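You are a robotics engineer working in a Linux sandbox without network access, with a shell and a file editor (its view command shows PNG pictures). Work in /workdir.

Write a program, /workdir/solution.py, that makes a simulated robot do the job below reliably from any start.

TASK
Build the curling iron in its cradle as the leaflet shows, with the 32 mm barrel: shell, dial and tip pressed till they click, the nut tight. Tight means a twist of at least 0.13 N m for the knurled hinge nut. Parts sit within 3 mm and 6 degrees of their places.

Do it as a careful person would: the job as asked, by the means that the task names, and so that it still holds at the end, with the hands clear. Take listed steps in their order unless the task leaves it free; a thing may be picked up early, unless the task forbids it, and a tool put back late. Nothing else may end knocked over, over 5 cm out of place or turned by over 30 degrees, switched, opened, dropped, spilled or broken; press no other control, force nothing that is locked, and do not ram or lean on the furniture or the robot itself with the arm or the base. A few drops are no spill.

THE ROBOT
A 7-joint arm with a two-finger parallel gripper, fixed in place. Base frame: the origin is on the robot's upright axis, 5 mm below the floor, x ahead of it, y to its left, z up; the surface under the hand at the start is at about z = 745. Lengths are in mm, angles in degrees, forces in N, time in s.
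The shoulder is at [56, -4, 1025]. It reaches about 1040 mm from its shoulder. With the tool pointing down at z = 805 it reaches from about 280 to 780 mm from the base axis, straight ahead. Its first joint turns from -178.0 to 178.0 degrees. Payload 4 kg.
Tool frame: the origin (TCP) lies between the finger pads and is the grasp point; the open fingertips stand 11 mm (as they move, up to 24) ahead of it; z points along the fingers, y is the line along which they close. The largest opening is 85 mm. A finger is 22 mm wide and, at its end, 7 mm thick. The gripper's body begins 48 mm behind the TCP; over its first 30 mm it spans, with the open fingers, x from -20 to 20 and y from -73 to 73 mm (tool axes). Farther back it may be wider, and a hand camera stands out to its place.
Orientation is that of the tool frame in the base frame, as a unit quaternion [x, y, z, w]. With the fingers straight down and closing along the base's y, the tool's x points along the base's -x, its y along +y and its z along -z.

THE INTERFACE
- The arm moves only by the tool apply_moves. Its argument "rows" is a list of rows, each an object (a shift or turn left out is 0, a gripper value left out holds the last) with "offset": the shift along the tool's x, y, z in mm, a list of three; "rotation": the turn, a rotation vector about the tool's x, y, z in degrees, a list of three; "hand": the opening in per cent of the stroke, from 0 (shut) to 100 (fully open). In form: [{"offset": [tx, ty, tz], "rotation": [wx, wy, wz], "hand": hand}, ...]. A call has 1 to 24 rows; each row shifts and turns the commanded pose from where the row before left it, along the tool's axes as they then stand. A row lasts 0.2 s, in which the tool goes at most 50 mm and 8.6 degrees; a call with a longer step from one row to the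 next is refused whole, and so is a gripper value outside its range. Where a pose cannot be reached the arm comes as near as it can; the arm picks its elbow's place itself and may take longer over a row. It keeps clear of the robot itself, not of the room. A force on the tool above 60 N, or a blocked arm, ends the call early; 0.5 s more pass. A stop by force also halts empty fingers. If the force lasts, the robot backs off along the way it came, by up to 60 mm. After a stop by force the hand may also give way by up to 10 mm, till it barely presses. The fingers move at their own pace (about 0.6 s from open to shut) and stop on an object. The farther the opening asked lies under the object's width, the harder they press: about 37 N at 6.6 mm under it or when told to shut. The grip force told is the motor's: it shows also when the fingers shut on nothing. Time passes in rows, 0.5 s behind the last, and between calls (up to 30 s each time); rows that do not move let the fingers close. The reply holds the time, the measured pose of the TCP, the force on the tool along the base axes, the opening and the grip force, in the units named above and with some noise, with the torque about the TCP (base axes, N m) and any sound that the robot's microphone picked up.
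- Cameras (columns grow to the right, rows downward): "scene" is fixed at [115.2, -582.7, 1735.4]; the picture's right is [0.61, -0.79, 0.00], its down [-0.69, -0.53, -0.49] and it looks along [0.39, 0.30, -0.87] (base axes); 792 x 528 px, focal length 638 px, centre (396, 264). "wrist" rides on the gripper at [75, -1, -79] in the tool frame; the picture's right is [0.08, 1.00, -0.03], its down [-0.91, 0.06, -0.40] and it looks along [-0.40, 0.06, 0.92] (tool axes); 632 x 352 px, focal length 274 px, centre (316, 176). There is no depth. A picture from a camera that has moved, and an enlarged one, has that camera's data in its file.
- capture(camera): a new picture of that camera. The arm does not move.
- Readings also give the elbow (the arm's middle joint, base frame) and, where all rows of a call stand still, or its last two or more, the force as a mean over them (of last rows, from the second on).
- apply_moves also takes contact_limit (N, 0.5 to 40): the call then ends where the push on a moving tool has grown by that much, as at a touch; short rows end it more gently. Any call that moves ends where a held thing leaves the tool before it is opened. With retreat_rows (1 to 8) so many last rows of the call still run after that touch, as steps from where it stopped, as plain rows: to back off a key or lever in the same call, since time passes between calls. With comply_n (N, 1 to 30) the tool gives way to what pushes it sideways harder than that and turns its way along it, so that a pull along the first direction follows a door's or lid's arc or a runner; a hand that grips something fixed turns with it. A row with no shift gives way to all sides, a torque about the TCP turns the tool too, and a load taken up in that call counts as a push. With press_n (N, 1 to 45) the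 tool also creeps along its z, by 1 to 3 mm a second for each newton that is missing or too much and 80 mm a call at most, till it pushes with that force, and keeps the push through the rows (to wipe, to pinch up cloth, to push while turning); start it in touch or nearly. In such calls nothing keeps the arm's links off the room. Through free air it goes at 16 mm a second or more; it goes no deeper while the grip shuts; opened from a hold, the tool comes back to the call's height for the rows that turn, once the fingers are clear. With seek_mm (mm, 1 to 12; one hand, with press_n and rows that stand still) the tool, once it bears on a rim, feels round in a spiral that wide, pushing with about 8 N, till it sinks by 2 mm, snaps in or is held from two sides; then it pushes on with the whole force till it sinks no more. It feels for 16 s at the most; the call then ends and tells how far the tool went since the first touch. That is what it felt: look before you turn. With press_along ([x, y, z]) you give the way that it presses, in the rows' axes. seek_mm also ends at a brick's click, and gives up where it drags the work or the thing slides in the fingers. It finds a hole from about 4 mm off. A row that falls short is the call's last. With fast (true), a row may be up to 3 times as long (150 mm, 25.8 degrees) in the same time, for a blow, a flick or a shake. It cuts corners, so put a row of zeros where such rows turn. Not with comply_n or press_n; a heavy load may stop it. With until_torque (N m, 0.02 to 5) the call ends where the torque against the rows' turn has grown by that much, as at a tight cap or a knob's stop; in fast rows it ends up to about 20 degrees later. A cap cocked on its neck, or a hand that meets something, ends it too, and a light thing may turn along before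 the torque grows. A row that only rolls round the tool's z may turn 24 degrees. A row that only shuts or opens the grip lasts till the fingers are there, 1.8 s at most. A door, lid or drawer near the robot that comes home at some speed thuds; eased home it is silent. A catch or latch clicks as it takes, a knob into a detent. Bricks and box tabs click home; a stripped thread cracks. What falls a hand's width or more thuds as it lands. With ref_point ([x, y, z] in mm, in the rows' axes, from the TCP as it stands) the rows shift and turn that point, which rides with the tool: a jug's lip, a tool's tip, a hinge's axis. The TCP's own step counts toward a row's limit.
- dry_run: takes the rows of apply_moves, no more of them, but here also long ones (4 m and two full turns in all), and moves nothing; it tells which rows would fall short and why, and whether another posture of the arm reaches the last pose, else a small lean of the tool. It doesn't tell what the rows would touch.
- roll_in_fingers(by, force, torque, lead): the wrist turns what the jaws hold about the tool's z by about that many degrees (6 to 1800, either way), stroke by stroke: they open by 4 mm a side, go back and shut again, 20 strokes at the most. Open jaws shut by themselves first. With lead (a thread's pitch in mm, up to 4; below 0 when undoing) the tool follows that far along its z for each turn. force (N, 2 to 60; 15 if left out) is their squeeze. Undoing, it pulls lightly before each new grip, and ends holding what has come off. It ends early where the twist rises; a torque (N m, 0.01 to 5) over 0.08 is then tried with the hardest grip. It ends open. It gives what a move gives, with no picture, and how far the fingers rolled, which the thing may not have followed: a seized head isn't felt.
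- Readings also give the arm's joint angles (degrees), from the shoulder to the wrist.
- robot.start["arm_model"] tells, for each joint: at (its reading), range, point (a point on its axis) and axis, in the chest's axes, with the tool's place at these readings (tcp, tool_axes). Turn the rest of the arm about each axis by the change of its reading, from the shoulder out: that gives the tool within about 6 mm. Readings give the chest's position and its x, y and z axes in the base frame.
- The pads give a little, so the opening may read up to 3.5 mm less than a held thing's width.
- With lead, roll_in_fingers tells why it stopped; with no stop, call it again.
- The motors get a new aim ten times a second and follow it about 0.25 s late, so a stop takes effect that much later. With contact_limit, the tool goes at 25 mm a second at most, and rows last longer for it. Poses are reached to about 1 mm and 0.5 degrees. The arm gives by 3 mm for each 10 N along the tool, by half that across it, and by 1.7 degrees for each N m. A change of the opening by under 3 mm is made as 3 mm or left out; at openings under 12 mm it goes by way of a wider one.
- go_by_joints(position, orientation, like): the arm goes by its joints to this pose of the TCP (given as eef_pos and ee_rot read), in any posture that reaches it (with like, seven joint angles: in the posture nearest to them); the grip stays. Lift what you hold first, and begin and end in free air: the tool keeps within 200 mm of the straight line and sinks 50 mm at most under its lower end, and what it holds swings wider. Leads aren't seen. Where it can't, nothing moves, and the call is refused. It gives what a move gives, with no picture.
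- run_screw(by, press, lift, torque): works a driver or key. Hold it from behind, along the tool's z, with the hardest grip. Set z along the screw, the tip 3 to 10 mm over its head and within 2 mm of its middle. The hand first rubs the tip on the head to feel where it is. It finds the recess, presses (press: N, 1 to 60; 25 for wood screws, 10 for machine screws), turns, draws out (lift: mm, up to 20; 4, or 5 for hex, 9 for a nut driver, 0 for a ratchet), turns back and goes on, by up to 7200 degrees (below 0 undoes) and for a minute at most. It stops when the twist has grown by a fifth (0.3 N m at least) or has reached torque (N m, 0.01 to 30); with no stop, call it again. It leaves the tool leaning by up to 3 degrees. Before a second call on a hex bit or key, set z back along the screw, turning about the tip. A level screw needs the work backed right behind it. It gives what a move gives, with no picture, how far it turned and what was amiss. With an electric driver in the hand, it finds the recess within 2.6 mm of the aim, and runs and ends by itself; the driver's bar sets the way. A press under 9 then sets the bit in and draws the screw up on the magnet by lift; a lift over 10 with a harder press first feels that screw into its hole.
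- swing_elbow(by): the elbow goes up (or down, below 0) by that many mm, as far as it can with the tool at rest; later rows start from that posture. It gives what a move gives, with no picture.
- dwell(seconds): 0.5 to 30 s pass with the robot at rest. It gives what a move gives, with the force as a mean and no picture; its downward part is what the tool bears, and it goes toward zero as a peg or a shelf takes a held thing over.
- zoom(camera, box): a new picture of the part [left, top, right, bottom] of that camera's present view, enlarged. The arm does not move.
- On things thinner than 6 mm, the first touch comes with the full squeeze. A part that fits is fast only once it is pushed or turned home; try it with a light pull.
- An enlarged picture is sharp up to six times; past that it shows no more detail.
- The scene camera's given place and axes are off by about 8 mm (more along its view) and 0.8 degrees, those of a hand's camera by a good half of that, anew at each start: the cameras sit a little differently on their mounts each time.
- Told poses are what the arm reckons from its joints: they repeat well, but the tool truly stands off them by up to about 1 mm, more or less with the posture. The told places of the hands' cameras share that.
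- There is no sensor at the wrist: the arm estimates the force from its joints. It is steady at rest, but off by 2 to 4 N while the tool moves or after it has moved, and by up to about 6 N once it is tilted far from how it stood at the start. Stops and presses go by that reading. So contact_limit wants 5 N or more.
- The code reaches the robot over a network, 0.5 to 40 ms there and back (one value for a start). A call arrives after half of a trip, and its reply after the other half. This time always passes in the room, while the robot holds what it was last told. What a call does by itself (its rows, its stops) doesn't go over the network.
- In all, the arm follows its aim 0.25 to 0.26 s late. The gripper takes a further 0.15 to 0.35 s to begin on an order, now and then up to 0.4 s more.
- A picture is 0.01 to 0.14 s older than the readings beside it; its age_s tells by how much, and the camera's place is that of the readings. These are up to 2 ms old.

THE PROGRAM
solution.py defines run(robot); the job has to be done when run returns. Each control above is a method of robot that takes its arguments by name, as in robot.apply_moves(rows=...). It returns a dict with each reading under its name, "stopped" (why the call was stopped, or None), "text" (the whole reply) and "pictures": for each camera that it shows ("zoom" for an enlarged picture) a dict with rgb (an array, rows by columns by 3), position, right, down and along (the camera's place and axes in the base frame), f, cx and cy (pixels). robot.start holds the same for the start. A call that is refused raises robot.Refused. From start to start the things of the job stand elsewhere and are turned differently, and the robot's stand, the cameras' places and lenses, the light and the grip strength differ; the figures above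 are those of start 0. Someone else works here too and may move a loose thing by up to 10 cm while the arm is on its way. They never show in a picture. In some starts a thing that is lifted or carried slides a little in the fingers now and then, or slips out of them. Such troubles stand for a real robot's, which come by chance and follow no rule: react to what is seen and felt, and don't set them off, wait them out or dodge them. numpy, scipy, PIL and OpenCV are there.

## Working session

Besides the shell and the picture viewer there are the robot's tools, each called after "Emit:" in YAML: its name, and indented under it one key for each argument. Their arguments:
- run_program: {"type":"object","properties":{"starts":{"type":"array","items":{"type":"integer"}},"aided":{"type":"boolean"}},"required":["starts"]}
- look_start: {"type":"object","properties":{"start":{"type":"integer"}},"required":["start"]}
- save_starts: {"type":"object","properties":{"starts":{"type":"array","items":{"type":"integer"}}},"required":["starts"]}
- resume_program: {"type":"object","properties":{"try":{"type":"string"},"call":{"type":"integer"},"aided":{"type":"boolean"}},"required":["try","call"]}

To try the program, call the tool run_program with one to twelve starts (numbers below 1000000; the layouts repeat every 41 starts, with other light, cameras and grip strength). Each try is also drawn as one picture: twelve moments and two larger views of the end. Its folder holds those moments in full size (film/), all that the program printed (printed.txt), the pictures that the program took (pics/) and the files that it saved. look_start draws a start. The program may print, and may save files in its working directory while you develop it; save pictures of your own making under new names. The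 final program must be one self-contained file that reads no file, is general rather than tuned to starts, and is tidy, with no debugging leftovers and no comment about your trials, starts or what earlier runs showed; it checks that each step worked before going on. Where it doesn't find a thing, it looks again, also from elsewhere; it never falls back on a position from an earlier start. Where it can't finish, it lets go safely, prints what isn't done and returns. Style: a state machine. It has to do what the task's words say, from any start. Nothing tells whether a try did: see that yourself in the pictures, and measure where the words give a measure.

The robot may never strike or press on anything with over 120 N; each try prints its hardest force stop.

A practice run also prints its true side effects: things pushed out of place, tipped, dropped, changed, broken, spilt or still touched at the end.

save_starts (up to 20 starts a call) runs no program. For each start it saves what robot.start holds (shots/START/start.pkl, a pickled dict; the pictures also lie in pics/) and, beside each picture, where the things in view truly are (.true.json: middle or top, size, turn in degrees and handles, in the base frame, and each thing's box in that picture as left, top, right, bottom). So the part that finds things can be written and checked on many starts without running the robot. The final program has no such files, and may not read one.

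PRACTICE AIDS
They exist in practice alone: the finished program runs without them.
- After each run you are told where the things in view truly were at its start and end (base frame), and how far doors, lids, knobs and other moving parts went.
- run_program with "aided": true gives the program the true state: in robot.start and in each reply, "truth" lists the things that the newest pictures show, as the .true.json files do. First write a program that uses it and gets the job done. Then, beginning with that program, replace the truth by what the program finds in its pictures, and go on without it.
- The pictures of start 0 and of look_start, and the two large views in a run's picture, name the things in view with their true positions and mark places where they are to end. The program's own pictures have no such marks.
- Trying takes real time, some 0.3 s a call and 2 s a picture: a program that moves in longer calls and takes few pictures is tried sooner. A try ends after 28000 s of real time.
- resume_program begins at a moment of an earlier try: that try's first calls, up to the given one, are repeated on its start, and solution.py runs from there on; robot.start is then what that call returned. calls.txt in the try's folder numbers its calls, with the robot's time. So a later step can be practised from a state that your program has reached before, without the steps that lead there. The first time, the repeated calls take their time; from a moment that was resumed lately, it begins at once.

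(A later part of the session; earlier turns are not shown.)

```bash
cd /workdir && cat src/job.py
```

```text
# ---------------------------------------------------------------- the job

NUT_TORQUE = .26    # N m; twice what counts as tight, since the arm only estimates it
PATIENCE = 10       # setbacks with one part before the job is given up


class Job:
    """A state machine: each state is a method that returns the next state, or raises Trouble."""

    def __init__(self, robot):
        self.arm = Arm(robot)
        self.bench = Bench(self.arm.kinematics)
        self.todo = list(STEPS)
        self.overview = []      # the newest shots of the whole table
        self.side = 1           # which way round the camera looked for them
        self.grasp = None       # how the part is, or is to be, taken
        self.held = None        # the pose of the held part in the tool frame
        self.goal = None        # the tool's pose at which the part is gripped, or is in its seat
        self.last_seen = self.arm.pose      # where to begin looking for a part that is gone
        self.failed = []        # grasps that went wrong
        self.missed = []        # poses at which the part wasn't, on a closer look
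        self.setbacks = 0
        self.faults = set()     # parts that were put in, but are not as they should be

    @property
    def part(self):
        return self.todo[0]

    @property
    def early(self):
        """Whether the part is taken before its turn, only to put it aside."""
        return self.part in self.todo[1:]

    @property
    def work(self):
        """The cradle, and all that is built in it so far."""
        return [CRADLE, *(part for part in STEPS if part not in self.todo)]

    def next_part(self):
        self.todo.pop(0)
        self.setbacks, self.missed = 0, []

    def forget_part(self):
        self.last_seen = self.bench.at.pop(self.part)
        self.missed.append(self.last_seen)

    def run(self):
        state = self.find_cradle
        while state:
            try:
                state = state()
            except Exception as trouble:    # also a refused call; nothing may leave a part hanging in the fingers
                print(f'{state.__name__}: {trouble}')
                self.setbacks += 1
                state = None if state == self.finish else self.recover if self.setbacks < PATIENCE + 3 else self.finish
        undone = ', '.join(part.name for part in STEPS if part in (*self.faults, *self.todo))
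        print(f'Not done: {undone}.' if undone else 'The curling iron is built.')

    # ------------------------------------------------------------ moving and looking

    def load(self):
        """What rides with the tool, as (shape, pose in the tool frame)."""
        hand = [(hand_shape(round(self.arm.gap)), np.eye(4))]
        return hand if self.held is None else hand + [(self.part.shape, self.held)]

    def travel(self, T):
        """Go to a pose over all that is in the way; gently, if something is held."""
        arm = self.arm
        if arm.contorted and self.held is None:
            self.unwind()
        for path in self.bench.route(arm.aim, T, self.load()):
            if self.held is not None:
                path = [S for A, B in zip([arm.aim, *path], path) for S in straight(A, B, 22, 8)]
            if norm(change(arm.aim, path[-1])) > 1:
                arm.follow(path)
        arm.raise_elbow()

    def unwind(self):
        """Go high up, and there into the usual posture."""
        arm, k, height = self.arm, self.arm.kinematics, self.bench.table + 350
        arm.climb(height)
        arm.jump(k.from_polar((470, k.polar(arm.aim)[1], height, -30, 0, 0)))

    def behind(self, shots, thing):
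        """These shots, with all that may hide the thing in them."""
        hand, *held = [(shape, self.arm.pose @ T) for shape, T in self.load()]
        for shot in shots:
            shot.hiders = [hand] + (held if thing in self.bench.at else []) + self.bench.others(thing, COLUMN)
        return shots

    def close_ups(self, thing, T, margin=6, piece=None):
        return self.behind(self.arm.shots(apply(T, (piece or thing.shape).cloud), margin), thing)

    def overlook(self, radius, azimuth):
        """A picture from high above, with the camera looking sideways."""
        self.travel(self.arm.kinematics.from_polar((radius, azimuth, self.bench.table + 380, 90 * self.side, 0, 0)))
        return self.arm.shot()

    def survey(self):
        """Pictures of the whole table, from the other side each time."""
        self.side = -self.side
        self.arm.shut()
        self.overview = [self.overlook(560, azimuth + 8 * self.side) for azimuth in range(65, -101, -15)]

    def chart(self, shots, corner=(-180, -1020), size=(1224, 1728)):
        for shot in shots:
            shot.cam = shot.told @ self.arm.camera_fix
            shot.hiders[1:] = [(LEAFLET.shape, self.bench.at[LEAFLET])] if LEAFLET in self.bench.at else []
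        return Chart(shots, self.bench.table, self.bench.outline, corner, size)

    def chart_cradle(self, shots, height=0):
        plate = apply(self.bench.at[CRADLE], CRADLE.shape.hull[4:8])
        return Chart(shots, plate[0, 2] + height, np.float32(plate[:, :2]), plate.mean(0)[:2] - 210, (420, 420))

    def spot(self, *things):
        """Find large things in the pictures of the whole table."""
        bench = self.bench
        bench.at.pop(LEAFLET, None)
        chart = self.chart(self.overview, (100, -900), (900, 1260))
        for thing in things:
            found = chart.candidates(thing, bench.others(thing))[:4]
            shares = [fit_alone(chart.view_of(thing, T), thing.shape, T).share + .1 * (T is found[0]) for T in found]
            if max(shares, default=0) < .55:
                raise Trouble(f'the {thing.name} is not in sight')
            bench.at[thing] = found[np.argmax(shares)]

    def doubt(self, thing, T, outline):
        """What speaks against a thing lying at this pose. One that seems tumbled may be a piece of something else."""
        bench = self.bench
        alone = {*PLAINEST_FIRST} <= {thing, *bench.at} and bench.room(thing.shape, T, thing) > 5
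        room = bench.room(thing.shape, T, thing, LEAFLET)
        return .15 * sum([tilt(T) > 20 and not alone, inland(outline, [thing.middle(T)[:, 3]]) < 0,
                          room < -3, room < -7, *(norm((T - K)[:3, 3]) < 6 for K in self.missed)])

    def locate(self, thing, chart, face=np.eye(4)):
        """Look at the likeliest places of a thing in enlarged pictures, and give the best fit."""
        best, taken = Fit(None, 0, 0, None), self.bench.others(thing)
        for T in chart.candidates(thing, taken, face)[:3]:
            view = chart.view_of(thing, T)
            if best.share < thing.sure and view.shows(apply(T, thing.shape.cloud)).any():
                self.travel(view.hiders[0][1])
                fit = match(self.close_ups(thing, T, 35 if len(thing.flips) > 1 else 15), thing, thing.variants(T))
                share = fit.share - self.doubt(thing, fit.pose, chart.outline)
                if share > best.share and not covered(thing, fit.pose, taken):
                    best = fit._replace(share=share)
        return best

    def track_down(self, thing, chart):
        """The best fit of a thing that may lie on any face, on the table or on the plate of the cradle."""
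        best = Fit(None, 0, 0, None)
        for ground, face in product((chart, self.chart_cradle(chart.shots)), (np.eye(4), *thing.tumbled)):
            if best.share < thing.sure:
                best = max(best, self.locate(thing, ground, face), key=lambda fit: fit.share)
        return best

    def note(self, thing, fit):
        """Take a fit for the thing's place if it is good enough to be worth a closer look."""
        if fit.share > thing.sure - .22:
            self.bench.at[thing] = fit.pose

    def sight(self, poses):
        """Measure the part where it was last seen. Tells whether it lies there, in one of these poses."""
        part = self.part
        shots = self.close_ups(part, poses[0])
        fit = match(shots, part, poses)
        if fit.share > part.sure:
            self.bench.at[part] = by_pointer(shots[0], fit.pose) if part is DIAL and tilt(fit.pose) < 20 else fit.pose
        return fit.share > part.sure

    def sight_cradle(self):
        """Measure the cradle from this posture of the arm, and with it all that is built so far."""
        at = self.bench.at
        fit = refine(self.behind([self.arm.shot()], CRADLE), CRADLE.shape, at[CRADLE], (.7, .7, .5, 0, 0, .1))
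        shift = fit.pose @ inv(at[CRADLE])
        for thing in self.work:
            at[thing] = shift @ at[thing]

    def sight_host(self):
        """Measure what the held part goes onto."""
        part, T = self.part, self.bench.at[self.part.host]
        shape = part.peg or part.host.shape
        shots = self.close_ups(part.host, T, piece=part.peg)
        fit = refine(shots, shape, search(shots, shape, T, part.play), part.play)
        if fit.share > .7:
            self.bench.at[part.host] = fit.pose

    def sight_held(self):
        """Measure the part in the fingers. Tells how far it has slid there, as six numbers in the tool frame."""
        part = self.part
        shots, tool = self.close_ups(part, self.arm.pose @ self.held), self.arm.pose
        for shot in shots:
            shot.cam = shots[-1].cam
        T, pads, (roll, pitch), spin = tool @ self.held, tool @ flat(z=18), part.sag, .2 * (not part.round)
        fit = refine(shots, part.shape, T, (1, .3, 0, roll, pitch, spin), pads)
        T = search(shots, part.shape, T, (6, 0, 6, 24 * roll, 6, 0), pads)
        loose = refine(shots, part.shape, T, (3, .3, 3, 6 * roll, 3, spin), pads, widths=(2, 1.2, .6, .3))
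        slid = np.zeros(6)
        if loose.share > fit.share + .08:
            fit, slid = loose, change(tool @ self.held, loose.pose, pads)
        if fit.share < .5:
            raise Trouble(f'the {part.name} does not lie in the fingers as it should')
        self.held = inv(tool) @ (by_pointer(shots[0], fit.pose) if part is DIAL else fit.pose)
        return slid

    def from_two_sides(self, part, T):
        """The fit of a part that lies on the cradle within a few mm and degrees of this pose."""
        at, local, shots = self.bench.at, inv(self.bench.at[CRADLE]) @ T, []
        outward = np.sign(at[CRADLE][:3, 1] @ (at[CRADLE][:3, 3] - self.arm.kinematics.column))
        middle = apply(local, part.shape.cloud)[:, 0].mean()
        for x, y in ((-50, -62), (50, -12)):
            self.travel(at[CRADLE] @ down((middle + x, y * outward, 130), 90 * outward))
            if not shots:
                self.sight_cradle()
            shots += self.close_ups(part, T)
        T, turn = at[CRADLE] @ local, 250 / norm(part.shape.hull).max()
        starts = [T, search(shots, part.shape, T, (3, 3, 6, 0, turn, 0))]
        return max((refine(shots, part.shape, T, (3, 3, 3, 1, 3, 2 * (not part.round))) for T in starts),
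                   key=lambda fit: fit.share)

    def sight_built(self, part, leeway=1):
        """Measure a part that is put in. Tells whether it is in its place, and whether it lies flush."""
        fit = self.from_two_sides(part, self.seat(part))
        at, seat = self.bench.at, self.seat(part)
        off, d = apply(fit.pose, part.shape.hull) - apply(seat, part.shape.hull), change(seat, fit.pose)
        placed = fit.share > part.sure - .1 and norm(off.mean(0)) < 3.3 * leeway and norm(d[3:]) < 6 * leeway
        flush = placed and off[:, 2].max() < 2 and abs(d[4]) < 3
        at[part] = moved(seat, seat, d * (1, 1, 0, 0, 0, 1)) if placed else fit.pose
        return placed, flush

    def sight_pointer(self):
        """By how much the dial is turned on its shaft."""
        T = self.bench.at[DIAL]
        return change(self.seat(DIAL), by_pointer(self.close_ups(DIAL, T)[0], T))[5]

    def press_down(self, part, force):
        """Press on a part that is put in, with the shut fingers. A light touch also draws it to its seat's middle."""
        arm = self.arm
        arm.shut()
        above = raised(self.seat(part) @ down(part.top, 180), fingertips(0) + 14)
        self.travel(above)
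        arm.line(raised(above, -18), step=1.6, contact_limit=6)
        if force > 6:
            arm.push(-Z, force)
        else:
            arm.line(flat(*1.5 * (self.seat(part) - self.bench.at[part])[:2, 3]) @ arm.aim, step=.5)
        arm.line(raised(above, 30), step=9)

    def prop_boot(self):
        """Wedge the shut fingers under the swivel's boot, lift it, and let it down level."""
        arm, bench = self.arm, self.bench
        for yaw in (0, -15, 15, -30, 30):
            end = self.seat(SWIVEL) @ flat(41, yaw=yaw)
            under = end @ down((-3, 0, -5), 180, 40) @ flat(-11, 0, -fingertips(0))
            beside, above = (moved(under, end, (x, 0, z, 0, 0, 0)) for x, z in ((7, 0), (32, 28)))
            if bench.reaches(under, above, raised(above, 60)) and bench.room(hand_shape(0), beside, SWIVEL) > 0:
                self.travel(above)
                if arm.line(beside, step=6, contact_limit=8):
                    arm.line(under, step=1.5, contact_limit=6)
                    for T, step in ((raised(arm.aim, 5), 1), (arm.aim, .3), (beside, .3)):
                        arm.line(T, step=step)
                arm.line(above, step=6)
                return

    def make_sit(self, part):
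        """Look at a part that is put in, and press it down where it stands proud. Tells whether it is in its place."""
        placed, flush = self.sight_built(part, 1.6 if part is CLAMP else 1)     # the nut is going to level the clamp
        for force in part.forces:
            off = change(self.seat(part), self.bench.at[part])
            if part.top and norm(off[:2]) < 3 and (not flush or part is SWIVEL and off[0] > .4):
                self.press_down(part, force)
                placed, flush = self.sight_built(part)
        return placed

    def seat(self, part):
        return self.bench.at[part.host] @ pose(part.seat)

    def goal_for(self, held):
        """The tool's pose with the part in its seat; button and nut go in with the camera toward the tip."""
        seat = self.seat(self.part)
        if self.part in (BUTTON, NUT):
            seat = seat @ flat(yaw=180 - heading(inv(held)[:, 0]))
        return seat @ inv(held)

    def drawback(self, grasp):
        """What speaks against a grasp: that it went wrong before, or that the arm can't put the part in with it."""
        cost = 30 * sum(grasp is other for other in self.failed)
        if grasp.final and not self.early:
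            goal = self.goal_for(inv(grasp.tool))
            above = raised(goal, 70)
            cost += 60 * (self.bench.room(hand_shape(grasp.opening), above) < 14 or not self.bench.reaches(goal, above))
        return cost

    @property
    def way(self):
        return self.bench.at[self.part.host][:3, :3] @ self.part.way

    def short_of_goal(self, distance):
        return pose(-distance * self.way) @ self.goal
< truncated lines 300-377 >
        """A part that fell onto the work may lie at any height there, and askew."""
        bench, part = self.bench, self.part
        shots, loose = [], bench.others(part, *self.work)
        for x in (-60, 130):
            self.travel(bench.at[CRADLE] @ down((x, -40, 190), 90))
            shots += self.behind([self.arm.shot()], part)
        charts = [self.chart_cradle(shots, height) for height in range(6, 50, 8)]
        poses = [T for chart in charts for T in chart.candidates(part, bench.others(part), count=3)[:1]]
        fits = [fit for T in poses for fit in match_perched(shots, part, T)]
        fits.sort(key=lambda fit: -fit.share ** 3 * fit.count)
        for T in [fit.pose for fit in fits[:2]] + ([self.seat(part)] if part.host else []):
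            fit = self.from_two_sides(part, T)
            if fit.share > part.sure + .05 and fit.count > 60 and not covered(part, fit.pose, loose):
                bench.at[part] = fit.pose
                break
        if part not in bench.at:
            raise Trouble(f'the {part.name} is not in sight')
        return self.approach

    def approach(self):
        arm, bench, part = self.arm, self.bench, self.part
        if part not in bench.at:
            return self.look_for_part
        if self.early and not bench.spans_cradle(part):
            self.next_part()
            return self.approach
        self.grasp = bench.grasp(part, bench.at[part], drawback=self.drawback)
        if not self.grasp:
            self.forget_part()
            raise Trouble(f'the {part.name} cannot be reached')
        arm.open(self.grasp.opening)
        self.goal = bench.at[part] @ self.grasp.tool
        self.travel(backed(self.goal, 90))
        for near in (False, True):
            before = bench.at[part]
            if near:
                arm.line(backed(self.goal, 35), contact_limit=12)
            there = self.sight([before] if near else part.variants(before))
            shift, turn = norm(change(before, bench.at[part]).reshape(2, 3))
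            if not there or turn > 12 or near and shift > 2.5:
                arm.line(backed(self.goal, 90))
                if there and turn > 12 and self.setbacks < PATIENCE:
                    self.setbacks += .25
                    return self.approach
                self.forget_part()
                raise Trouble(f'the {part.name} is no longer where it was')
            self.goal = bench.at[part] @ self.grasp.tool
        return self.take

    def take(self):
        arm, part, grasp = self.arm, self.part, self.grasp
        arm.settle(backed(self.goal, 30), self.goal[:3, 2])
        free = arm.line(self.goal, contact_limit=10) or norm((self.goal - arm.pose)[:3, 3]) < 2
        if free:
            arm.shut()
        under, over = (3, 2) if grasp.final else (grasp.width / 2, 15)
        if not free or not -under < arm.gap - grasp.width < over:
            self.failed.append(grasp)
            if arm.gap < 2:
                self.forget_part()
            arm.open(grasp.opening)
            arm.line(backed(self.goal, 60))
            raise Trouble(f'the fingers did not get hold of the {part.name}')
        T = moved(self.bench.at.pop(part), pose(apply(self.goal, 12 * Z)), (0, 0, 0, 0, 0, grasp.askew / 2))
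        off = change(arm.pose, self.goal)
        self.held = pose(off[:3] * (1, 0, 1)) @ inv(self.goal) @ T
        if part in SPARES:
            return self.shift_aside
        arm.line(raised(arm.aim, 25), step=13)
        return self.carry if grasp.final and not self.early and self.sits_well(self.sight_held()) else self.set_down

    def sits_well(self, slid):
        """Whether a part that slid so far in the fingers can still be put in."""
        return not slid.any() or self.part is not NUT and norm(slid[:3]) < 4 and norm(slid[3:]) < 6

    def shift_aside(self):
        """Slide a spare barrel out of the tip's lane, by no more than it takes."""
        arm, bench, spare = self.arm, self.bench, self.part
        tool, load = arm.aim, [(spare.shape, self.held), (hand_shape(self.grasp.opening), np.eye(4))]
        for distance, direction in product(range(6, 40, 3), range(0, 360, 15)):
            T = pose(distance * rot(direction * Z)[:, 0]) @ arm.aim
            if (bench.off_lane(spare, T @ self.held) > 6 and bench.reaches(T)
                    and all(bench.room(shape, T @ K) > 3 for shape, K in load)):
                tool = T
                break
        bench.at[spare], self.held = tool @ self.held, None
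        self.next_part()
        try:
            arm.line(raised(tool, 1), step=4, contact_limit=20)
        finally:
            arm.open(self.grasp.opening)
            arm.line(backed(arm.aim, 70), step=20)
        return self.approach

    def set_down(self):
        """Put the part on a free place of the table, to take it afresh."""
        arm, bench, part = self.arm, self.bench, self.part
        T = bench.free_place(part, self.held, arm.aim, self.grasp)
        first, *onward = T @ landing(self.held, self.grasp)
        self.travel(raised(first, 20))
        arm.line(raised(first, -3), step=3, contact_limit=7)
        arm.follow(onward, contact_limit=25)
        arm.open(self.grasp.opening)
        self.last_seen, self.held = T, None
        if tilt(T) < 1 and not self.grasp.askew:
            bench.at[part] = T
        arm.line(backed(arm.aim, 60), step=12)
        self.setbacks += .5
        return self.inspect if self.setbacks < PATIENCE else self.finish

    def carry(self):
        self.goal = self.goal_for(self.held)
        self.travel(raised(self.short_of_goal(self.part.entry), 30 if self.part is TIP else 18))
        if not self.sits_well(self.sight_held()):
            raise Trouble(f'the {self.part.name} slid in the fingers')
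        self.sight_cradle()
        if self.part.play:
            self.sight_host()
        self.goal = self.goal_for(self.held)
        return self.insert

    def insert(self):
        """Ease the part in; where it bears on a rim, lift it and try again a little to the side and turned."""
        arm, part = self.arm, self.part
        grid = np.array(list(product(np.arange(-2.4, 2.5, .2), repeat=2))) @ across(self.way)
        chance, turns, clear = np.exp(-norm(grid) / .6), cycle((0, 1, -1, 0, 2, -2)), part.entry
        arm.heard = ''
        for attempt in range(1, 25):
            spot, turn = grid[chance.argmax()], next(turns) * part.slack * (clear < 20)
            start = moved(self.short_of_goal(clear), self.seat(part), (0, 0, 0, 0, 0, turn))
            arm.settle(pose(spot) @ start, self.way)
            arm.line(pose((clear + 4 - part.rest) * self.way) @ arm.aim, step=1.2, contact_limit=6)
            if part.rest + .8 < self.missing < part.snug:
                arm.push(self.way, 11)
            if self.missing < part.rest + 1.6:
                return getattr(self, part.fastening)
            if self.missing < clear - 7:
                chance = np.exp(-norm(grid - spot) / .6)
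            for tried, weight in ((self.astray, .85), (spot, .5)):
                chance *= 1 - weight * np.exp(-(norm(grid - tried) / .5) ** 4)
            clear = self.missing + 2.5
            arm.line(pose(-2.5 * self.way) @ arm.aim)
            if attempt % 4 == 2 and self.sight_held().any():
                self.goal, chance = self.goal_for(self.held), np.exp(-norm(grid) / .6)
                clear = self.missing + 1
        arm.line(pose((self.missing - part.entry - 3) * self.way) @ arm.aim, step=3)
        raise Trouble(f'the {part.name} does not go in')

    def twist(self):
        """Work the button down its tight pin, turning it to and fro, till it sinks no more; the pads may slide."""
        arm, pin = self.arm, self.goal @ self.held
        for _ in range(22):
            start, before, advance = arm.aim, self.missing, 1.5 * self.way - .5 * self.astray
            turns = enumerate((8, 16, 8, 0, -8, -16, -8, 0), 1)
            path = [pose(advance * i / 8) @ moved(start, pin, (0, 0, 0, 0, 0, turn)) for i, turn in turns]
            if not arm.follow(path, contact_limit=40) or self.missing < -6 or before - .35 < self.missing < .3:
                break
        return self.release

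    def press(self):
        for force in self.part.forces:
            if not self.clicked:
                self.arm.push(self.way, force)
        if self.part is not TIP:
            return self.release
        if not self.clicked:
            self.arm.line(self.short_of_goal(TIP.entry + 3), step=3)
            raise Trouble('the tip does not click')
        return self.straighten

    def straighten(self):
        """Swing the barrel, which the nut drags along a little, back into line by its tip."""
        at = self.bench.at
        aside = (inv(at[CRADLE]) @ self.arm.pose @ self.held)[1, 3]
        swing = moved(np.eye(4), at[BARREL], (0, 0, 0, 0, 0, np.degrees(aside / -TIP.seat[0])))
        self.arm.line(swing @ self.arm.pose, step=1)
        self.goal, at[BARREL] = swing @ self.goal, swing @ at[BARREL]
        return self.release

    def lay(self):
        """Lower the clamp. It rolls in the fingers unfelt if its ring has caught on the stud, so look first."""
        self.sight_held()
        ring = apply(self.goal @ self.held, (0, 0, 0)) - self.seat(CLAMP)[:3, 3]
        if ring[2] > 2.8:
            self.arm.line(raised(self.arm.aim, 25), step=5)
            raise Trouble('the ring of the clamp missed the stud')
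        self.arm.line(pose((self.missing + 2) * self.way) @ self.arm.aim, step=1.2, contact_limit=6)
        return self.release

    def screw(self):
        """Turn the nut till fresh grips with the full twist move it no farther; the pads may creep a little.

        The hand tends to ride up as it rolls, so it is set back onto the nut between the rounds.
        """
        arm, stalls = self.arm, 0
        height, stud = self.missing, (arm.pose @ self.held)[:2, 3]
        for _ in range(12):
            reply = arm.call('roll_in_fingers', by=540, force=20, torque=NUT_TORQUE, lead=1)
            arm.aim, height = arm.pose, max(.5, height - reply['fingers rolled'] / 360)
            if 'torque asked for' in (reply['stopped'] or ''):
                stalls += (reply['fingers rolled'] < 10) + (reply['fingers rolled'] < 45)
            if stalls >= 2:
                break
            arm.open(self.grasp.opening)
            arm.line(down((*stud, self.goal[2, 3] + height), heading(arm.aim[:, 0])), step=2, contact_limit=8)
        else:
            self.faults.add(NUT)
        return self.release

    def let_go(self):
        arm = self.arm
        arm.line(arm.pose, step=3)
        arm.open(self.grasp.width + 8)
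        self.bench.at[self.part], self.held = self.goal @ self.held, None
        arm.line(raised(arm.aim, 25), step=9)
        arm.line(raised(arm.aim, 35))

    def release(self):
        self.let_go()
        return self.check

    def check(self):
        """See that the part sits, or has clicked; if not, press it down from above.

        A loose part that won't sit is taken afresh. One that may be fast is left, as its host would come along.
        """
        part = self.part
        self.arm.shut()
        if part.fastening == 'press':
            for force in (30, 40):
                if not self.clicked:
                    self.press_down(part, force)
            done, fast = self.clicked, self.sight_built(part)[1]
        else:
            done, fast = self.make_sit(part), part is NUT and NUT not in self.faults
            if part is BUTTON and not done:
                fast = self.sight_built(BUTTON, 2.5)[0]
        if not done and not fast:
            self.faults.discard(part)
            raise Trouble(f'the {part.name} does not sit as it should')
        if not done:
            self.faults.add(part)
        self.next_part()
        return self.set_dial if part is DIAL else self.inspect

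    def set_dial(self):
        """A dial that slid in the fingers under the push has also turned; bring its pointer back into line."""
        arm, width = self.arm, DIAL.grips[0].width
        tool = self.bench.at[DIAL] @ down((0, 0, 5 + fingertips(width)), 180)
        turn = self.sight_pointer()
        for _ in range(3):
            if abs(turn) > 2:
                arm.open(width + 10)
                self.travel(raised(tool, 15))
                try:
                    if arm.line(tool, contact_limit=8):
                        arm.shut()
                        arm.follow(straight(arm.aim, arm.aim @ flat(yaw=np.clip(turn, -30, 30)), 1, 2))
                finally:
                    arm.open(width + 10)
                arm.line(raised(tool, 40), step=9)
                turn = self.sight_pointer()
        if abs(turn) > 6:
            self.faults.add(DIAL)
        return self.inspect

    def inspect(self):
        """Before the shell is closed, and at the end, see that earlier parts have not shifted."""
        if not self.todo:
            self.faults |= {part for part in (UPPER, BARREL, CLAMP, TIP) if not self.sight_built(part)[0]}
            return self.level_swivel
        if self.part is UPPER:
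            self.faults = {part for part in (BOARD, SWIVEL, *self.faults & {BUTTON}) if not self.make_sit(part)}
            self.bench.at[BOARD] = self.seat(BOARD)     # where the upper shell is going to hold it
        return self.approach

    def level_swivel(self):
        """The swivel tips toward its heavy boot as the iron is worked on, so it is set level last of all."""
        placed, flush = self.sight_built(SWIVEL)
        for _ in range(3):
            if not flush:
                self.prop_boot()
                placed, flush = self.sight_built(SWIVEL)
        if not placed:
            self.faults.add(SWIVEL)
        return self.finish

    def recover(self):
        """After trouble: put down what is held, and look afresh."""
        arm = self.arm
        if arm.contorted:
            self.unwind()
        if self.held is not None:
            arm.rest()
            if arm.gap > self.grasp.width / 2:
                return self.set_down
            self.held, self.last_seen = None, arm.pose @ self.held
        if self.todo and self.part in SPARES and self.setbacks > 2:
            self.next_part()
        if self.setbacks >= PATIENCE or not self.todo:
            return self.finish
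        if self.bench.outline is None:
            return self.find_cradle
        return self.approach

    def finish(self):
        """Draw back from the work. What is still held is first lowered till it rests."""
        arm = self.arm
        if self.held is not None:
            arm.line(raised(arm.aim, self.bench.table - arm.aim[2, 3]), step=4, contact_limit=7)
            self.goal = arm.pose
            self.let_go()
        radius, azimuth, _, spin, _, _ = arm.kinematics.polar(arm.aim)
        self.travel(arm.kinematics.from_polar((420, azimuth, self.bench.table + 300, np.clip(spin, -120, 120), 0, 0)))


def run(robot):
    Job(robot).run()
```

```bash
cd /workdir && sed -n 298,380p src/job.py
```

```text
    def short_of_goal(self, distance):
        return pose(-distance * self.way) @ self.goal

    @property
    def missing(self):
        """How far the held part still is from its seat."""
        return (self.goal - self.arm.pose)[:3, 3] @ self.way

    @property
    def astray(self):
        """How far the tool is to the side of its way to the goal."""
        return (self.arm.pose - self.short_of_goal(self.missing))[:3, 3]

    @property
    def clicked(self):
        return 'snap' in self.arm.heard

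    # ------------------------------------------------------------ states

    def find_cradle(self):
        arm, bench = self.arm, self.bench
        self.unwind()
        self.survey()
        self.spot(CRADLE, LEAFLET)
        T = search(self.overview, CRADLE.shape, bench.at[CRADLE], (8, 8, 12, 0, 0, 1.5))
        bench.at[CRADLE] = refine(self.overview, CRADLE.shape, T, (9, 9, 9, 0, 0, 2), widths=(3, 2, 1)).pose
        return self.calibrate_camera

    def calibrate_camera(self):
        arm, bench = self.arm, self.bench
        middle = apply(bench.at[CRADLE], (30, -25, 130))
        azimuth = heading(middle - arm.kinematics.column)
        arm.open(85)
        shots = []
        for spin, pitch in ((-145, 0), (-90, 22), (-90, -22), (-30, 0), (30, 0), (90, 22), (90, -22), (145, 0)):
            self.travel(down(middle, azimuth + spin, pitch))
            shots.append(arm.shot())
        T, fix, share = calibrate(shots, CRADLE.shape, bench.at[CRADLE], arm.camera_fix)
        if share < .7:
            raise Trouble('the cradle is not where it seemed to be')
        arm.camera_fix, bench.table, bench.at[CRADLE] = fix, T[2, 3], T
        arm.shut()
        return self.take_stock

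    def take_stock(self):
        bench = self.bench
        self.spot(LEAFLET)
        bench.outline = table_outline(self.overview, bench.at[CRADLE])
        chart = self.chart(self.overview)
        for thing in PLAINEST_FIRST:
            self.note(thing, self.locate(thing, chart))
        missing = [thing for thing in PLAINEST_FIRST if thing not in bench.at]
        if missing:
            self.survey()
            chart = self.chart(self.overview)
        for thing in missing:
            self.note(thing, self.track_down(thing, chart))
        self.todo[-1:-1] = [spare for spare in SPARES
                            if spare in bench.at and bench.off_lane(spare, bench.at[spare]) < 2]
        if CLAMP in bench.at and bench.spans_cradle(CLAMP):
            self.todo.insert(0, CLAMP)
        return self.approach

    def look_for_part(self):
        """Look round the place where the part was last, then over the whole table."""
        last = self.last_seen
        radius, azimuth, *_ = self.arm.kinematics.polar(down(last[:3, 3], 0))
        self.arm.shut()
        if self.arm.gap > 3 and self.grasp:     # the part has clung to a pad
            self.held = inv(self.grasp.tool)
            return self.set_down
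        shots = [self.overlook(np.clip(radius, 350, 560), azimuth + turn * self.side) for turn in (-10, 5, 20)]
        fit = self.track_down(self.part, self.chart(shots, last[:2, 3] - 300, (600, 600)))
        if fit.share < self.part.sure:
            self.survey()
            fit = max(fit, self.track_down(self.part, self.chart(self.overview)), key=lambda fit: fit.share)
        self.note(self.part, fit)
        return self.approach if fit.share > self.part.sure else self.look_on_work

    def look_on_work(self):
        """A part that fell onto the work may lie at any height there, and askew."""
        bench, part = self.bench, self.part
        shots, loose = [], bench.others(part, *self.work)
```

```bash
cd /workdir && cat src/models.py && cat src/find.py
```

```text
# ---------------------------------------------------------------- the things of the job
# Each stands on its z = 0, with x toward the cord end of the finished iron.

def guide(shape, lo, hi, inner, outer, top, axis=0):
    """A wall on the cradle's plate with a lead-in on its inner side."""
    lead = inner + 1.45 * np.sign(outer - inner)
    shape.prism([(inner, 8), (outer, 8), (outer, top), (lead, top), (inner, top - 3.8)], lo, hi, axis)


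def cradle_shape():
    s = Shape(3).box(-170, 199.4, -65.6, 39.4, 0, 8).box(-28.4, 170.2, -18.5, 18.5, 8, 16.8)
    for k in (-1, 1):
        guide(s, 3.6, 25.6, k * 18.35, k * 24.5, 30)
        guide(s, 145.8, 167.6, k * 18.35, k * 24.5, 30)
        guide(s, 114.85, 134.7, k * 9.9 - 44, k * 13.4 - 44, 40.2)
        s.box(-7, -1, k * 12.1, k * 19.9, 16.8, 27.5)
    guide(s, -18.5, 18.5, 170, 176.2, 24.6, axis=1)
    s.box(114.85, 134.7, -53.9, -34.1, 8, 30).box(-125.7, -105.9, -7.75, 7.75, 8, 17)
    for x in (-181, 210.4):
        s.box(x - 11, x + 11, -24.5, -1.7, 0, 3.6).rod((x, -13.1, 3.6), (x, -13.1, 6.6), 4.7)
    return s


def stud(shape):
    return shape.lathe((-102.35, 0, 0), Z, [(5.2, 3), (48.2, 3), (49.2, 2)])


def dial_shaft(shape):
    return shape.lathe((-29.6, 0, 0), Z, [(16.2, 3), (34.6, 3), (35.6, 2)])


def lower_shell_shape():
    s = Shape().box(-81.15, 81.15, -12.4, 12.4, 0, 8.35)
    for k in (-1, 1):
        bend = [(k * (13.8 + 4.2 * np.sin(a)), 4.2 - 4.2 * np.cos(a)) for a in np.linspace(0, np.pi / 2, 5)]
        s.prism([(k * 12.4, 0), *bend, (k * 18, 17), (k * 12.4, 17)], -85.2, 85.2, 0)
        s.rod((-85.2, k * 13.8, 4.2), (85.2, k * 13.8, 4.2), 4.2)
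        s.box(k * 85.2, k * 81.15, -7.9, 7.9, 0, 9.3)
        for j in (-1, 1):
            s.box(j * 85.2, j * 81.15, k * 7.9, k * 12.4, 0, 17)
    s.box(-58.7, -56.4, -12.4, 12.4, 8.35, 14.8).box(55.3, 57.6, -12.4, 12.4, 8.35, 14.8)
    s.box(-112.6, -85.2, -10.7, 10.7, 0, 5.2)
    return stud(s)


def barrel_shape(radius=16):
    z = radius + .5
    s = Shape().box(-14, 12.9, -10.9, 10.9, z - 11.7, z + 16.8).ring((0, 0, z + 16.8), Z, 3.6)
    angles, corner = np.arange(6) * np.pi / 3, (radius + .3) / np.sin(np.pi / 3)
    s.prism(np.c_[corner * np.cos(angles), z + corner * np.sin(angles)], -23, -14, 0)
    s.lathe((0, 0, z), X, [(-143.3, radius - 1), (-142.3, radius), (-23, radius)])
    s.lathe((0, 0, z), X, [(-154.4, 7.9), (-143.3, 7.9)])
    return s.box(12.9, 21.9, -5.6, 5.6, z - 6, z + 6).box(21.9, 42.2, -11.7, 11.7, z - 8.2, z + 8.2)


def board_shape():
    s = Shape().box(-54.7, 54.7, -11.8, 11.8, 0, 1.6).box(-10, 13.2, -8.7, 8.7, 1.6, 18.8)
    dial_shaft(s).box(-38.4, -20.8, -7.85, 7.85, 1.6, 16.2)
    s.box(24.7, 36.3, -5.8, 5.8, 1.6, 11.3).lathe((30.5, 0, 0), Z, [(11.3, 1.85), (19.9, 1.85)])
    for k, y in product((-1, 1), (-7, 0, 7)):
        s.mark(k * 45, k * 50.8, y - 1, y + 1, 2.2)
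    return s


def swivel_shape():
    s = Shape(1.2).box(-10.3, 10.3, -11.55, 11.55, 0, 17.6)
    return s.lathe((0, 0, 9.2), X, [(10.3, 6.9), (24.4, 6.9), (26.4, 8.5), (41, 8.5)])


def button_shape():
    return Shape(1).lathe((0, 0, 0), Z, [(0, 9), (2.8, 9), (2.8, 5.9), (18, 5.9), (19, 4.9)]).ring((0, 0, 0), Z, 2.1)


def upper_shell_shape():
    side = [(18, 0), (18, 9.6), (15.8, 14.8), (10.6, 17)]
    s = Shape().prism(side + [(-y, z) for y, z in side[::-1]], -85.1, 85.1, 0, edges=False)
    for k in (-1, 1):
        s.lathe((0, k * 10.6, 9.6), X, [(-85.1, 7.4), (85.1, 7.4)], rims=False)
        s.line((k * 85.1, -10.6, 17), (k * 85.1, 10.6, 17)).line((-85.1, k * 18, 0), (85.1, k * 18, 0))
        s.line(*[(x * 81.15, k * y, 0) for x, y in ((-1, 7.9), (-1, 12.4), (1, 12.4), (1, 7.9))])
        for j in (-1, 1):
            s.line(*[(k * 85.1, j * y, z) for y, z in [(7.9, 0), *side]])
    return s.ring((-30, 0, 17), Z, 4).ring((30, 0, 17), Z, 7).mark(61, 67.2, -9.15, 9.15, 17.4)


def dial_shape():
    return Shape(1).lathe((0, 0, 0), Z, [(0, 10.4), (14, 10.4)]).ring((0, 0, 0), Z, 3.2).ring((0, 0, 0), Z, 3.4)


def pointer_shape():
    return Shape(.3).box(-9.1, -1.7, -.85, .85, 14, 14.5)


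def clamp_shape():
    s = Shape().lathe((0, 0, 0), Z, [(20.8, 10), (25, 10)]).ring((0, 0, 25), Z, 3.45)
    s.lathe((0, -44, 8.5), X, [(78.2, 3.9), (85.5, 8.5), (177.4, 8.5), (183.6, 5.8)])
    wire = [(7, -16.5, 22.9), (13.6, -30.2, 22.7), (47, -44, 8.5), (78.2, -44, 8.5)]
    for a, b in zip(wire, wire[1:]):
        s.rod(a, b, 2.7)
    s.prism([(-8, -1.4), (-39, 5.4), (-39, 11.6), (-8, 8)], 20.8, 25)
    s.box(9, 20.5, -3.6, 3.6, 20.8, 25, at=flat(yaw=-66.6))
    arc = np.radians(np.linspace(-10.5, 63.6, 5))
    outer, inner = (np.c_[r * np.cos(arc), 3.5 + r * np.sin(arc)] for r in (18.8, 17.3))
    for i in range(4):
        s.prism([outer[i], outer[i + 1], inner[i + 1], inner[i]], -137.3, -27.5, 0, edges=False)
    for x in (-137.3, -27.5):
        s.line(*[(x, *p) for p in outer])
    for p in (outer[0], outer[-1], inner[0], inner[-1]):
        s.line((-137.3, *p), (-27.5, *p))
    return s


def nut_shape():
    s = Shape(1).lathe((0, 0, 0), Z, [(4.6, 11), (14, 10.65)]).ring((0, 0, 14), Z, 3.1)
    return s.lathe((0, 0, 0), Z, [(0, 7), (4.6, 7)]).ring((0, 0, 0), Z, 3.1)


def tip_shape():
    s = Shape(1).lathe((0, 0, 15.75), X, [(-12.9, 11.6), (-7.4, 15.75), (12.9, 15.75)], rims=False)
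    for x, radius in ((-12.9, 11.6), (12.9, 15.75), (12.9, 8.35)):
        s.ring((x, 0, 15.75), X, radius)
    return s


def leaflet_shape():
    s = Shape(8).prism([(-96.5, 0), (97, 0), (55, 265)], -210, 210, 0, edges=False)
    return s.line((-210, 55, 265), (-210, -96.5, 1), (210, -96.5, 1), (210, 55, 265), (-210, 55, 265))


def fingertips(gap):
    """How far the fingertips stand ahead of the TCP at this opening."""
    return np.interp(gap, (13, 25, 42, 59, 85), (24.3, 23.6, 21.5, 18.3, 11.3))


@lru_cache(None)
def hand_shape(gap):
    """The fingers with their linkage and the gripper's body, in the tool frame."""
    s, tip, g = Shape(), fingertips(gap), gap / 2
    for k in (-1, 1):
        s.box(-11.5, 11.5, k * (g - .6), k * (g + 6.7), tip - 37.5, tip + .3, edges=False)
        s.box(-7.5, 7.5, k * (g + 6), k * (g + 13), tip - 46, tip - 8, edges=False)
        knuckle = [(g, tip - 43), (g + 13, tip - 43), (24, -85), (4, -85)]
        link = [(g + 13, tip - 45), (g + 28, tip - 45), (58 + .35 * g, tip - 78), (58 + .35 * g, -95), (30, -95)]
        for outline, half in ((knuckle, 19.5), (link, 13.5)):
            s.prism([(k * y, z) for y, z in outline], -half, half, 0, edges=False)
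    s.box(40, 104, -22, 22, -125, -90, edges=False).box(40, 95, -48, 48, -185, -135, edges=False)
    return s.box(-20, 20, -38, 38, -80, -48, edges=False).box(-40, 40, -45, 45, -350, -78, edges=False)


# ---------------------------------------------------------------- finding things on the table

BLACK, RED, BRASS, GREEN, BLUE, GREY = range(6)


def colours(rgb, span):
    """How much each pixel looks like each of the six colours; black is what is dark and narrower than the span."""
    r, g, b = np.log(rgb + 12).transpose(2, 0, 1)
    light = np.maximum(np.maximum(r, g), b)
    tint = light - np.minimum(np.minimum(r, g), b)
    dark = cv2.morphologyEx(light, cv2.MORPH_CLOSE, np.ones((span, span))) - light
    signs = [np.minimum(dark - .4, .6 - tint), r - g - .2, np.minimum(g - b - .1, .2 + r - g),
             np.minimum(g - r - .15, g - b), np.minimum(b - r - .3, b - g - .1), np.minimum(.45 - tint, .8 - dark)]
    return np.clip(np.stack(signs) * 4, 0, 1)


def table_outline(shots, cradle):
    """The outline of the table's top: of the largest patch that has the colour seen round the cradle."""
    x, y = np.meshgrid(np.arange(-400, 1200, 10.), np.arange(-1200, 900, 10.))
    ground = np.c_[x.ravel(), y.ravel(), np.full(x.size, cradle[2, 3])]
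    weights = np.array([shot.shows(ground) / norm(ground - shot.cam[:3, 3]) ** 4 for shot in shots])[..., None]
    seen = np.array([shot.sample(shot.project(ground.reshape(*x.shape, 3)), 2).reshape(-1, 3) for shot in shots])
    r, g, b = np.log((weights * seen).sum(0) / (weights.sum(0) + 1e-20) + 12).T
    tint = np.c_[r - g, b - g, g / 5]
    near = abs(CRADLE.shape.distance(apply(inv(cradle), ground)) - 40) < 30
    alike = np.uint8(norm(tint - np.median(tint[near], 0)) < .11).reshape(x.shape)
    patches = cv2.connectedComponents(cv2.morphologyEx(alike, cv2.MORPH_OPEN, np.ones((3, 3))))[1].ravel()
    return cv2.convexHull(np.float32(ground[patches == np.bincount(patches[patches > 0]).argmax(), :2]))


class Chart:
    """What a set of shots shows over a part of the table: colours and level edges, height by height."""

    CELL = 2        # mm
    RIM = 50        # cells of blank margin round a layer
    SPAN = 440      # how far from its camera a shot is used

    def __init__(self, shots, table, outline, corner, size):
        self.shots, self.table, self.outline, self.corner = shots, table, outline, np.array(corner, float)
        self.cells = tuple(int(s / self.CELL) for s in size)
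        self.views, self.layers = [self._from_above(shot) for shot in shots], {}

    def _from_above(self, shot):
        """The colours, edges and weight that a shot gives to the table round its camera, as whole numbers."""
        eye = shot.cam[:3, 3]
        x, y = np.meshgrid(*[np.arange(-self.SPAN, self.SPAN, self.CELL)] * 2)
        ground = np.dstack([x + eye[0], y + eye[1], 0 * x + self.table])
        rgb = shot.sample(shot.project(ground), .5)
        slope = [cv2.Sobel(np.log(rgb + 12), -1, i, 1 - i) for i in (1, 0)]
        edge = np.sum((slope[0] + 1j * slope[1]) ** 2, 2)
        edge /= cv2.dilate(abs(edge), np.ones((3, 3))) + .06
        sparse = ground[2::4, 2::4]
        steep = (eye[2] - self.table) / norm(sparse - eye)
        weight = shot.shows(sparse.reshape(-1, 3)).reshape(steep.shape) * steep ** 3
        weight = cv2.resize(cv2.erode(np.float32(1000 * weight), np.ones((3, 3))), x.shape)
        return eye, [np.int16(channel * weight) for channel in (*colours(rgb, 29), edge.real, edge.imag, 1)]

    def layer(self, height, step):
        """Six colours and eight directions of edges at one height, in per cent and in cells of the step."""
        if (height, step) not in self.layers:
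            total = np.zeros((9, *self.cells[::-1]), np.int16)
            for eye, channels in self.views:
                scale = 1 - height / (eye[2] - self.table)
                warp = np.c_[scale * np.eye(2), (eye[:2] - scale * self.SPAN - self.corner) / self.CELL]
                for plane, channel in zip(total, channels):
                    plane += cv2.warpAffine(channel, warp, self.cells)
            k, weight = step // self.CELL, np.float32(total[-1] + 200) / 100
            *tints, real, imag = [cv2.GaussianBlur(c / weight, (0, 0), .55 * k)[::k, ::k] for c in total[:-1]]
            edges = (k ** .6 * (real * np.cos(a) + imag * np.sin(a)) for a in np.arange(8) * np.pi / 4)
            self.layers[height, step] = [np.pad(np.int8(np.clip(c, -127, 127).round()), self.RIM)
                                         for c in chain(tints, edges)]
        return self.layers[height, step]

    def view_of(self, thing, T):
        """The shot that shows a thing at this pose best."""
        cloud = apply(T, thing.shape.cloud)
        return max(self.shots, key=lambda s: s.shows(cloud, 10).mean() / norm(s.cam[:3, 3] - cloud.mean(0)) ** .5)

    def candidates(self, thing, taken=(), face=np.eye(4), count=7):
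        """The likeliest poses of a thing that rests like the face, where no (shape, pose) is taken."""
        eye = 1e5 * face[2, :3]
        P, D = thing.shape.edges(eye)
        P, D, hidden = apply(face, P), D @ face[:3, :3].T, thing.shape.hides(P, eye)
        level = np.flatnonzero((abs(D[:, 2]) < .5) & ~hidden & (P[:, 2] < 100))
        level = level[::max(1, len(level) // 70)]
        radius = norm(P[:, :2]).max()
        step = 2 if radius < 60 else 4 if radius < 200 else 6
        rim = self.RIM
        tints, spots = zip(*thing.colours)
        points = np.vstack([P[level], apply(face, spots)])
        layers = [self.layer(int(round(z / 3 / step) * 3 * step), step) for z in points[:, 2]]
        ny, nx = np.array(layers[0][0].shape) - 2 * rim
        best, best_yaw = np.zeros((2, ny, nx), np.float32)
        for yaw in np.arange(0, 360, 360 if thing.spins(face) else np.degrees(1.4 * step / radius)):
            bins = 6 + np.round((heading(D[level].T) + 90 + yaw) / 22.5).astype(int) % 8
            cells = np.round(apply(flat(yaw=yaw), points)[:, :2] / step).astype(int) + rim
            sums = np.zeros((2, ny, nx), np.int16)
            for layer, channel, (x, y) in zip(layers, [*bins, *tints], cells):
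                sums[int(channel < 6)] += layer[channel][y:y + ny, x:x + nx]
            score = sums[0] / np.float32(100 * len(level)) * (sums[1] / np.float32(100 * len(tints)) + .15)
            best_yaw[score > best] = yaw
            best = np.maximum(best, score)
        if self.outline is not None:
            best *= cv2.fillConvexPoly(0 * best + .4, np.int32((self.outline - self.corner) / step), 1)
        found = []
        while best.max() > .03 and len(found) < count * (1 if any(fit.share > .55 for _, fit in found) else 3):
            y, x = np.unravel_index(best.argmax(), best.shape)
            T = flat(*self.corner + step * np.array([x, y]), self.table, best_yaw[y, x])
            if not covered(thing, T @ face, taken):
                fit = match(self.shots, thing, [T @ flat(yaw=yaw) @ face for yaw in thing.flips])
                found.append((best[y, x] * fit.share ** 2, fit))
            cv2.circle(best, (int(x), int(y)), 7, -1, -1)
        return [fit.pose for _, fit in sorted(found, key=lambda pair: -pair[0])]


def inland(outline, points):
    """How far these points lie within an outline, at least."""
    return min(cv2.pointPolygonTest(outline, p[:2], True) for p in points)


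def covered(thing, T, taken):
    """Whether much of a thing at this pose would lie in or under one of the taken (shape, pose)."""
    cloud = apply(T, thing.shape.cloud)
    cloud = (cloud + np.r_[cloud.mean(0)[:2], cloud[:, 2].min()] * (.1, .1, 2)) / (1.1, 1.1, 3)
    for shape, K in taken:
        local = apply(inv(K), cloud)
        if np.mean(shape.hides(local, 1e4 * K[2, :3]) | (shape.distance(local) < 0)) > thing.overlap:
            return True
    return False


def match(shots, thing, poses):
    """The best fit of a thing that rests within a few mm of one of these poses; the first is the likeliest."""
    shots = [s for s in shots if s.shows(apply(poses[0], thing.shape.cloud)).mean() > .15]
    shots = sorted(shots, key=lambda s: norm((s.cam - poses[0])[:3, 3]) / s.f)[:3]
    fits = []
    for T in poses:
        level = flat(*T[:3, 3], heading(T[:, 0]))
        turn = 0 if thing.spins(T) else 280 / max(16, norm(thing.shape.hull[:, :2]).max())
        T = search(shots, thing.shape, T, (7, 6, 0, 0, 0, turn), level)
        fit = refine(shots, thing.shape, T, (3, 3, .2, 0, 0, turn), level)
        fits.append(fit._replace(share=fit.share * min(1, fit.count / 80)))
    return max(fits, key=lambda fit: .3 * np.log(fit.count * fit.share + 1)
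               - (1 - fit.share) * (1 + .15 * (fit is not fits[0]) + .35 * (tilt(fit.pose) > 20)))


def match_perched(shots, thing, T):
    """Fits of a thing that lies about this pose on uneven ground, so that it may lean far."""
    middle, turn, fits = pose(thing.shape.cloud.mean(0)), min(15, 350 / norm(thing.shape.hull).max()), []
    spin = not thing.round
    for roll in range(-45, 46, 15):
        K = moved(T, T @ middle, (0, 0, 0, roll, 0, 0))
        for reach in (1, .5):
            K = search(shots, thing.shape, K, reach * np.array([3, 8, 8, 0, 2 * turn, spin * turn]), K @ middle)
            fit = refine(shots, thing.shape, K, (5, 5, 5, 9, 5, 5 * spin), K @ middle, widths=(2, 1.2, .6))
            K = fit.pose
        fits.append(fit)
    return fits


def by_pointer(shot, T):
    """The dial's pose, turned so that the dark line on its top points along its -x."""
    angles = np.arange(0, 360, .5)
    rays = np.c_[np.cos(np.radians(angles)), np.sin(np.radians(angles)), 0 * angles]
    points = rays[:, None] * np.linspace(4, 8.5, 12)[:, None] + 14 * Z
    light = shot.sample(shot.project(apply(T, points)), 1).mean((1, 2))
    dip = np.roll(light, 30) + np.roll(light, -30) - 2 * light
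    dip = sum(np.roll(dip, k) for k in range(-8, 9))
    line, rough = pointer_shape(), T @ flat(yaw=angles[dip.argmax()] + 180)
    fine = refine([shot], line, rough, (1, 1, 0, 0, 0, 10), widths=(.6, .3, .2)).pose
    return T @ flat(yaw=heading((inv(T) @ fine)[:, 0]))
```

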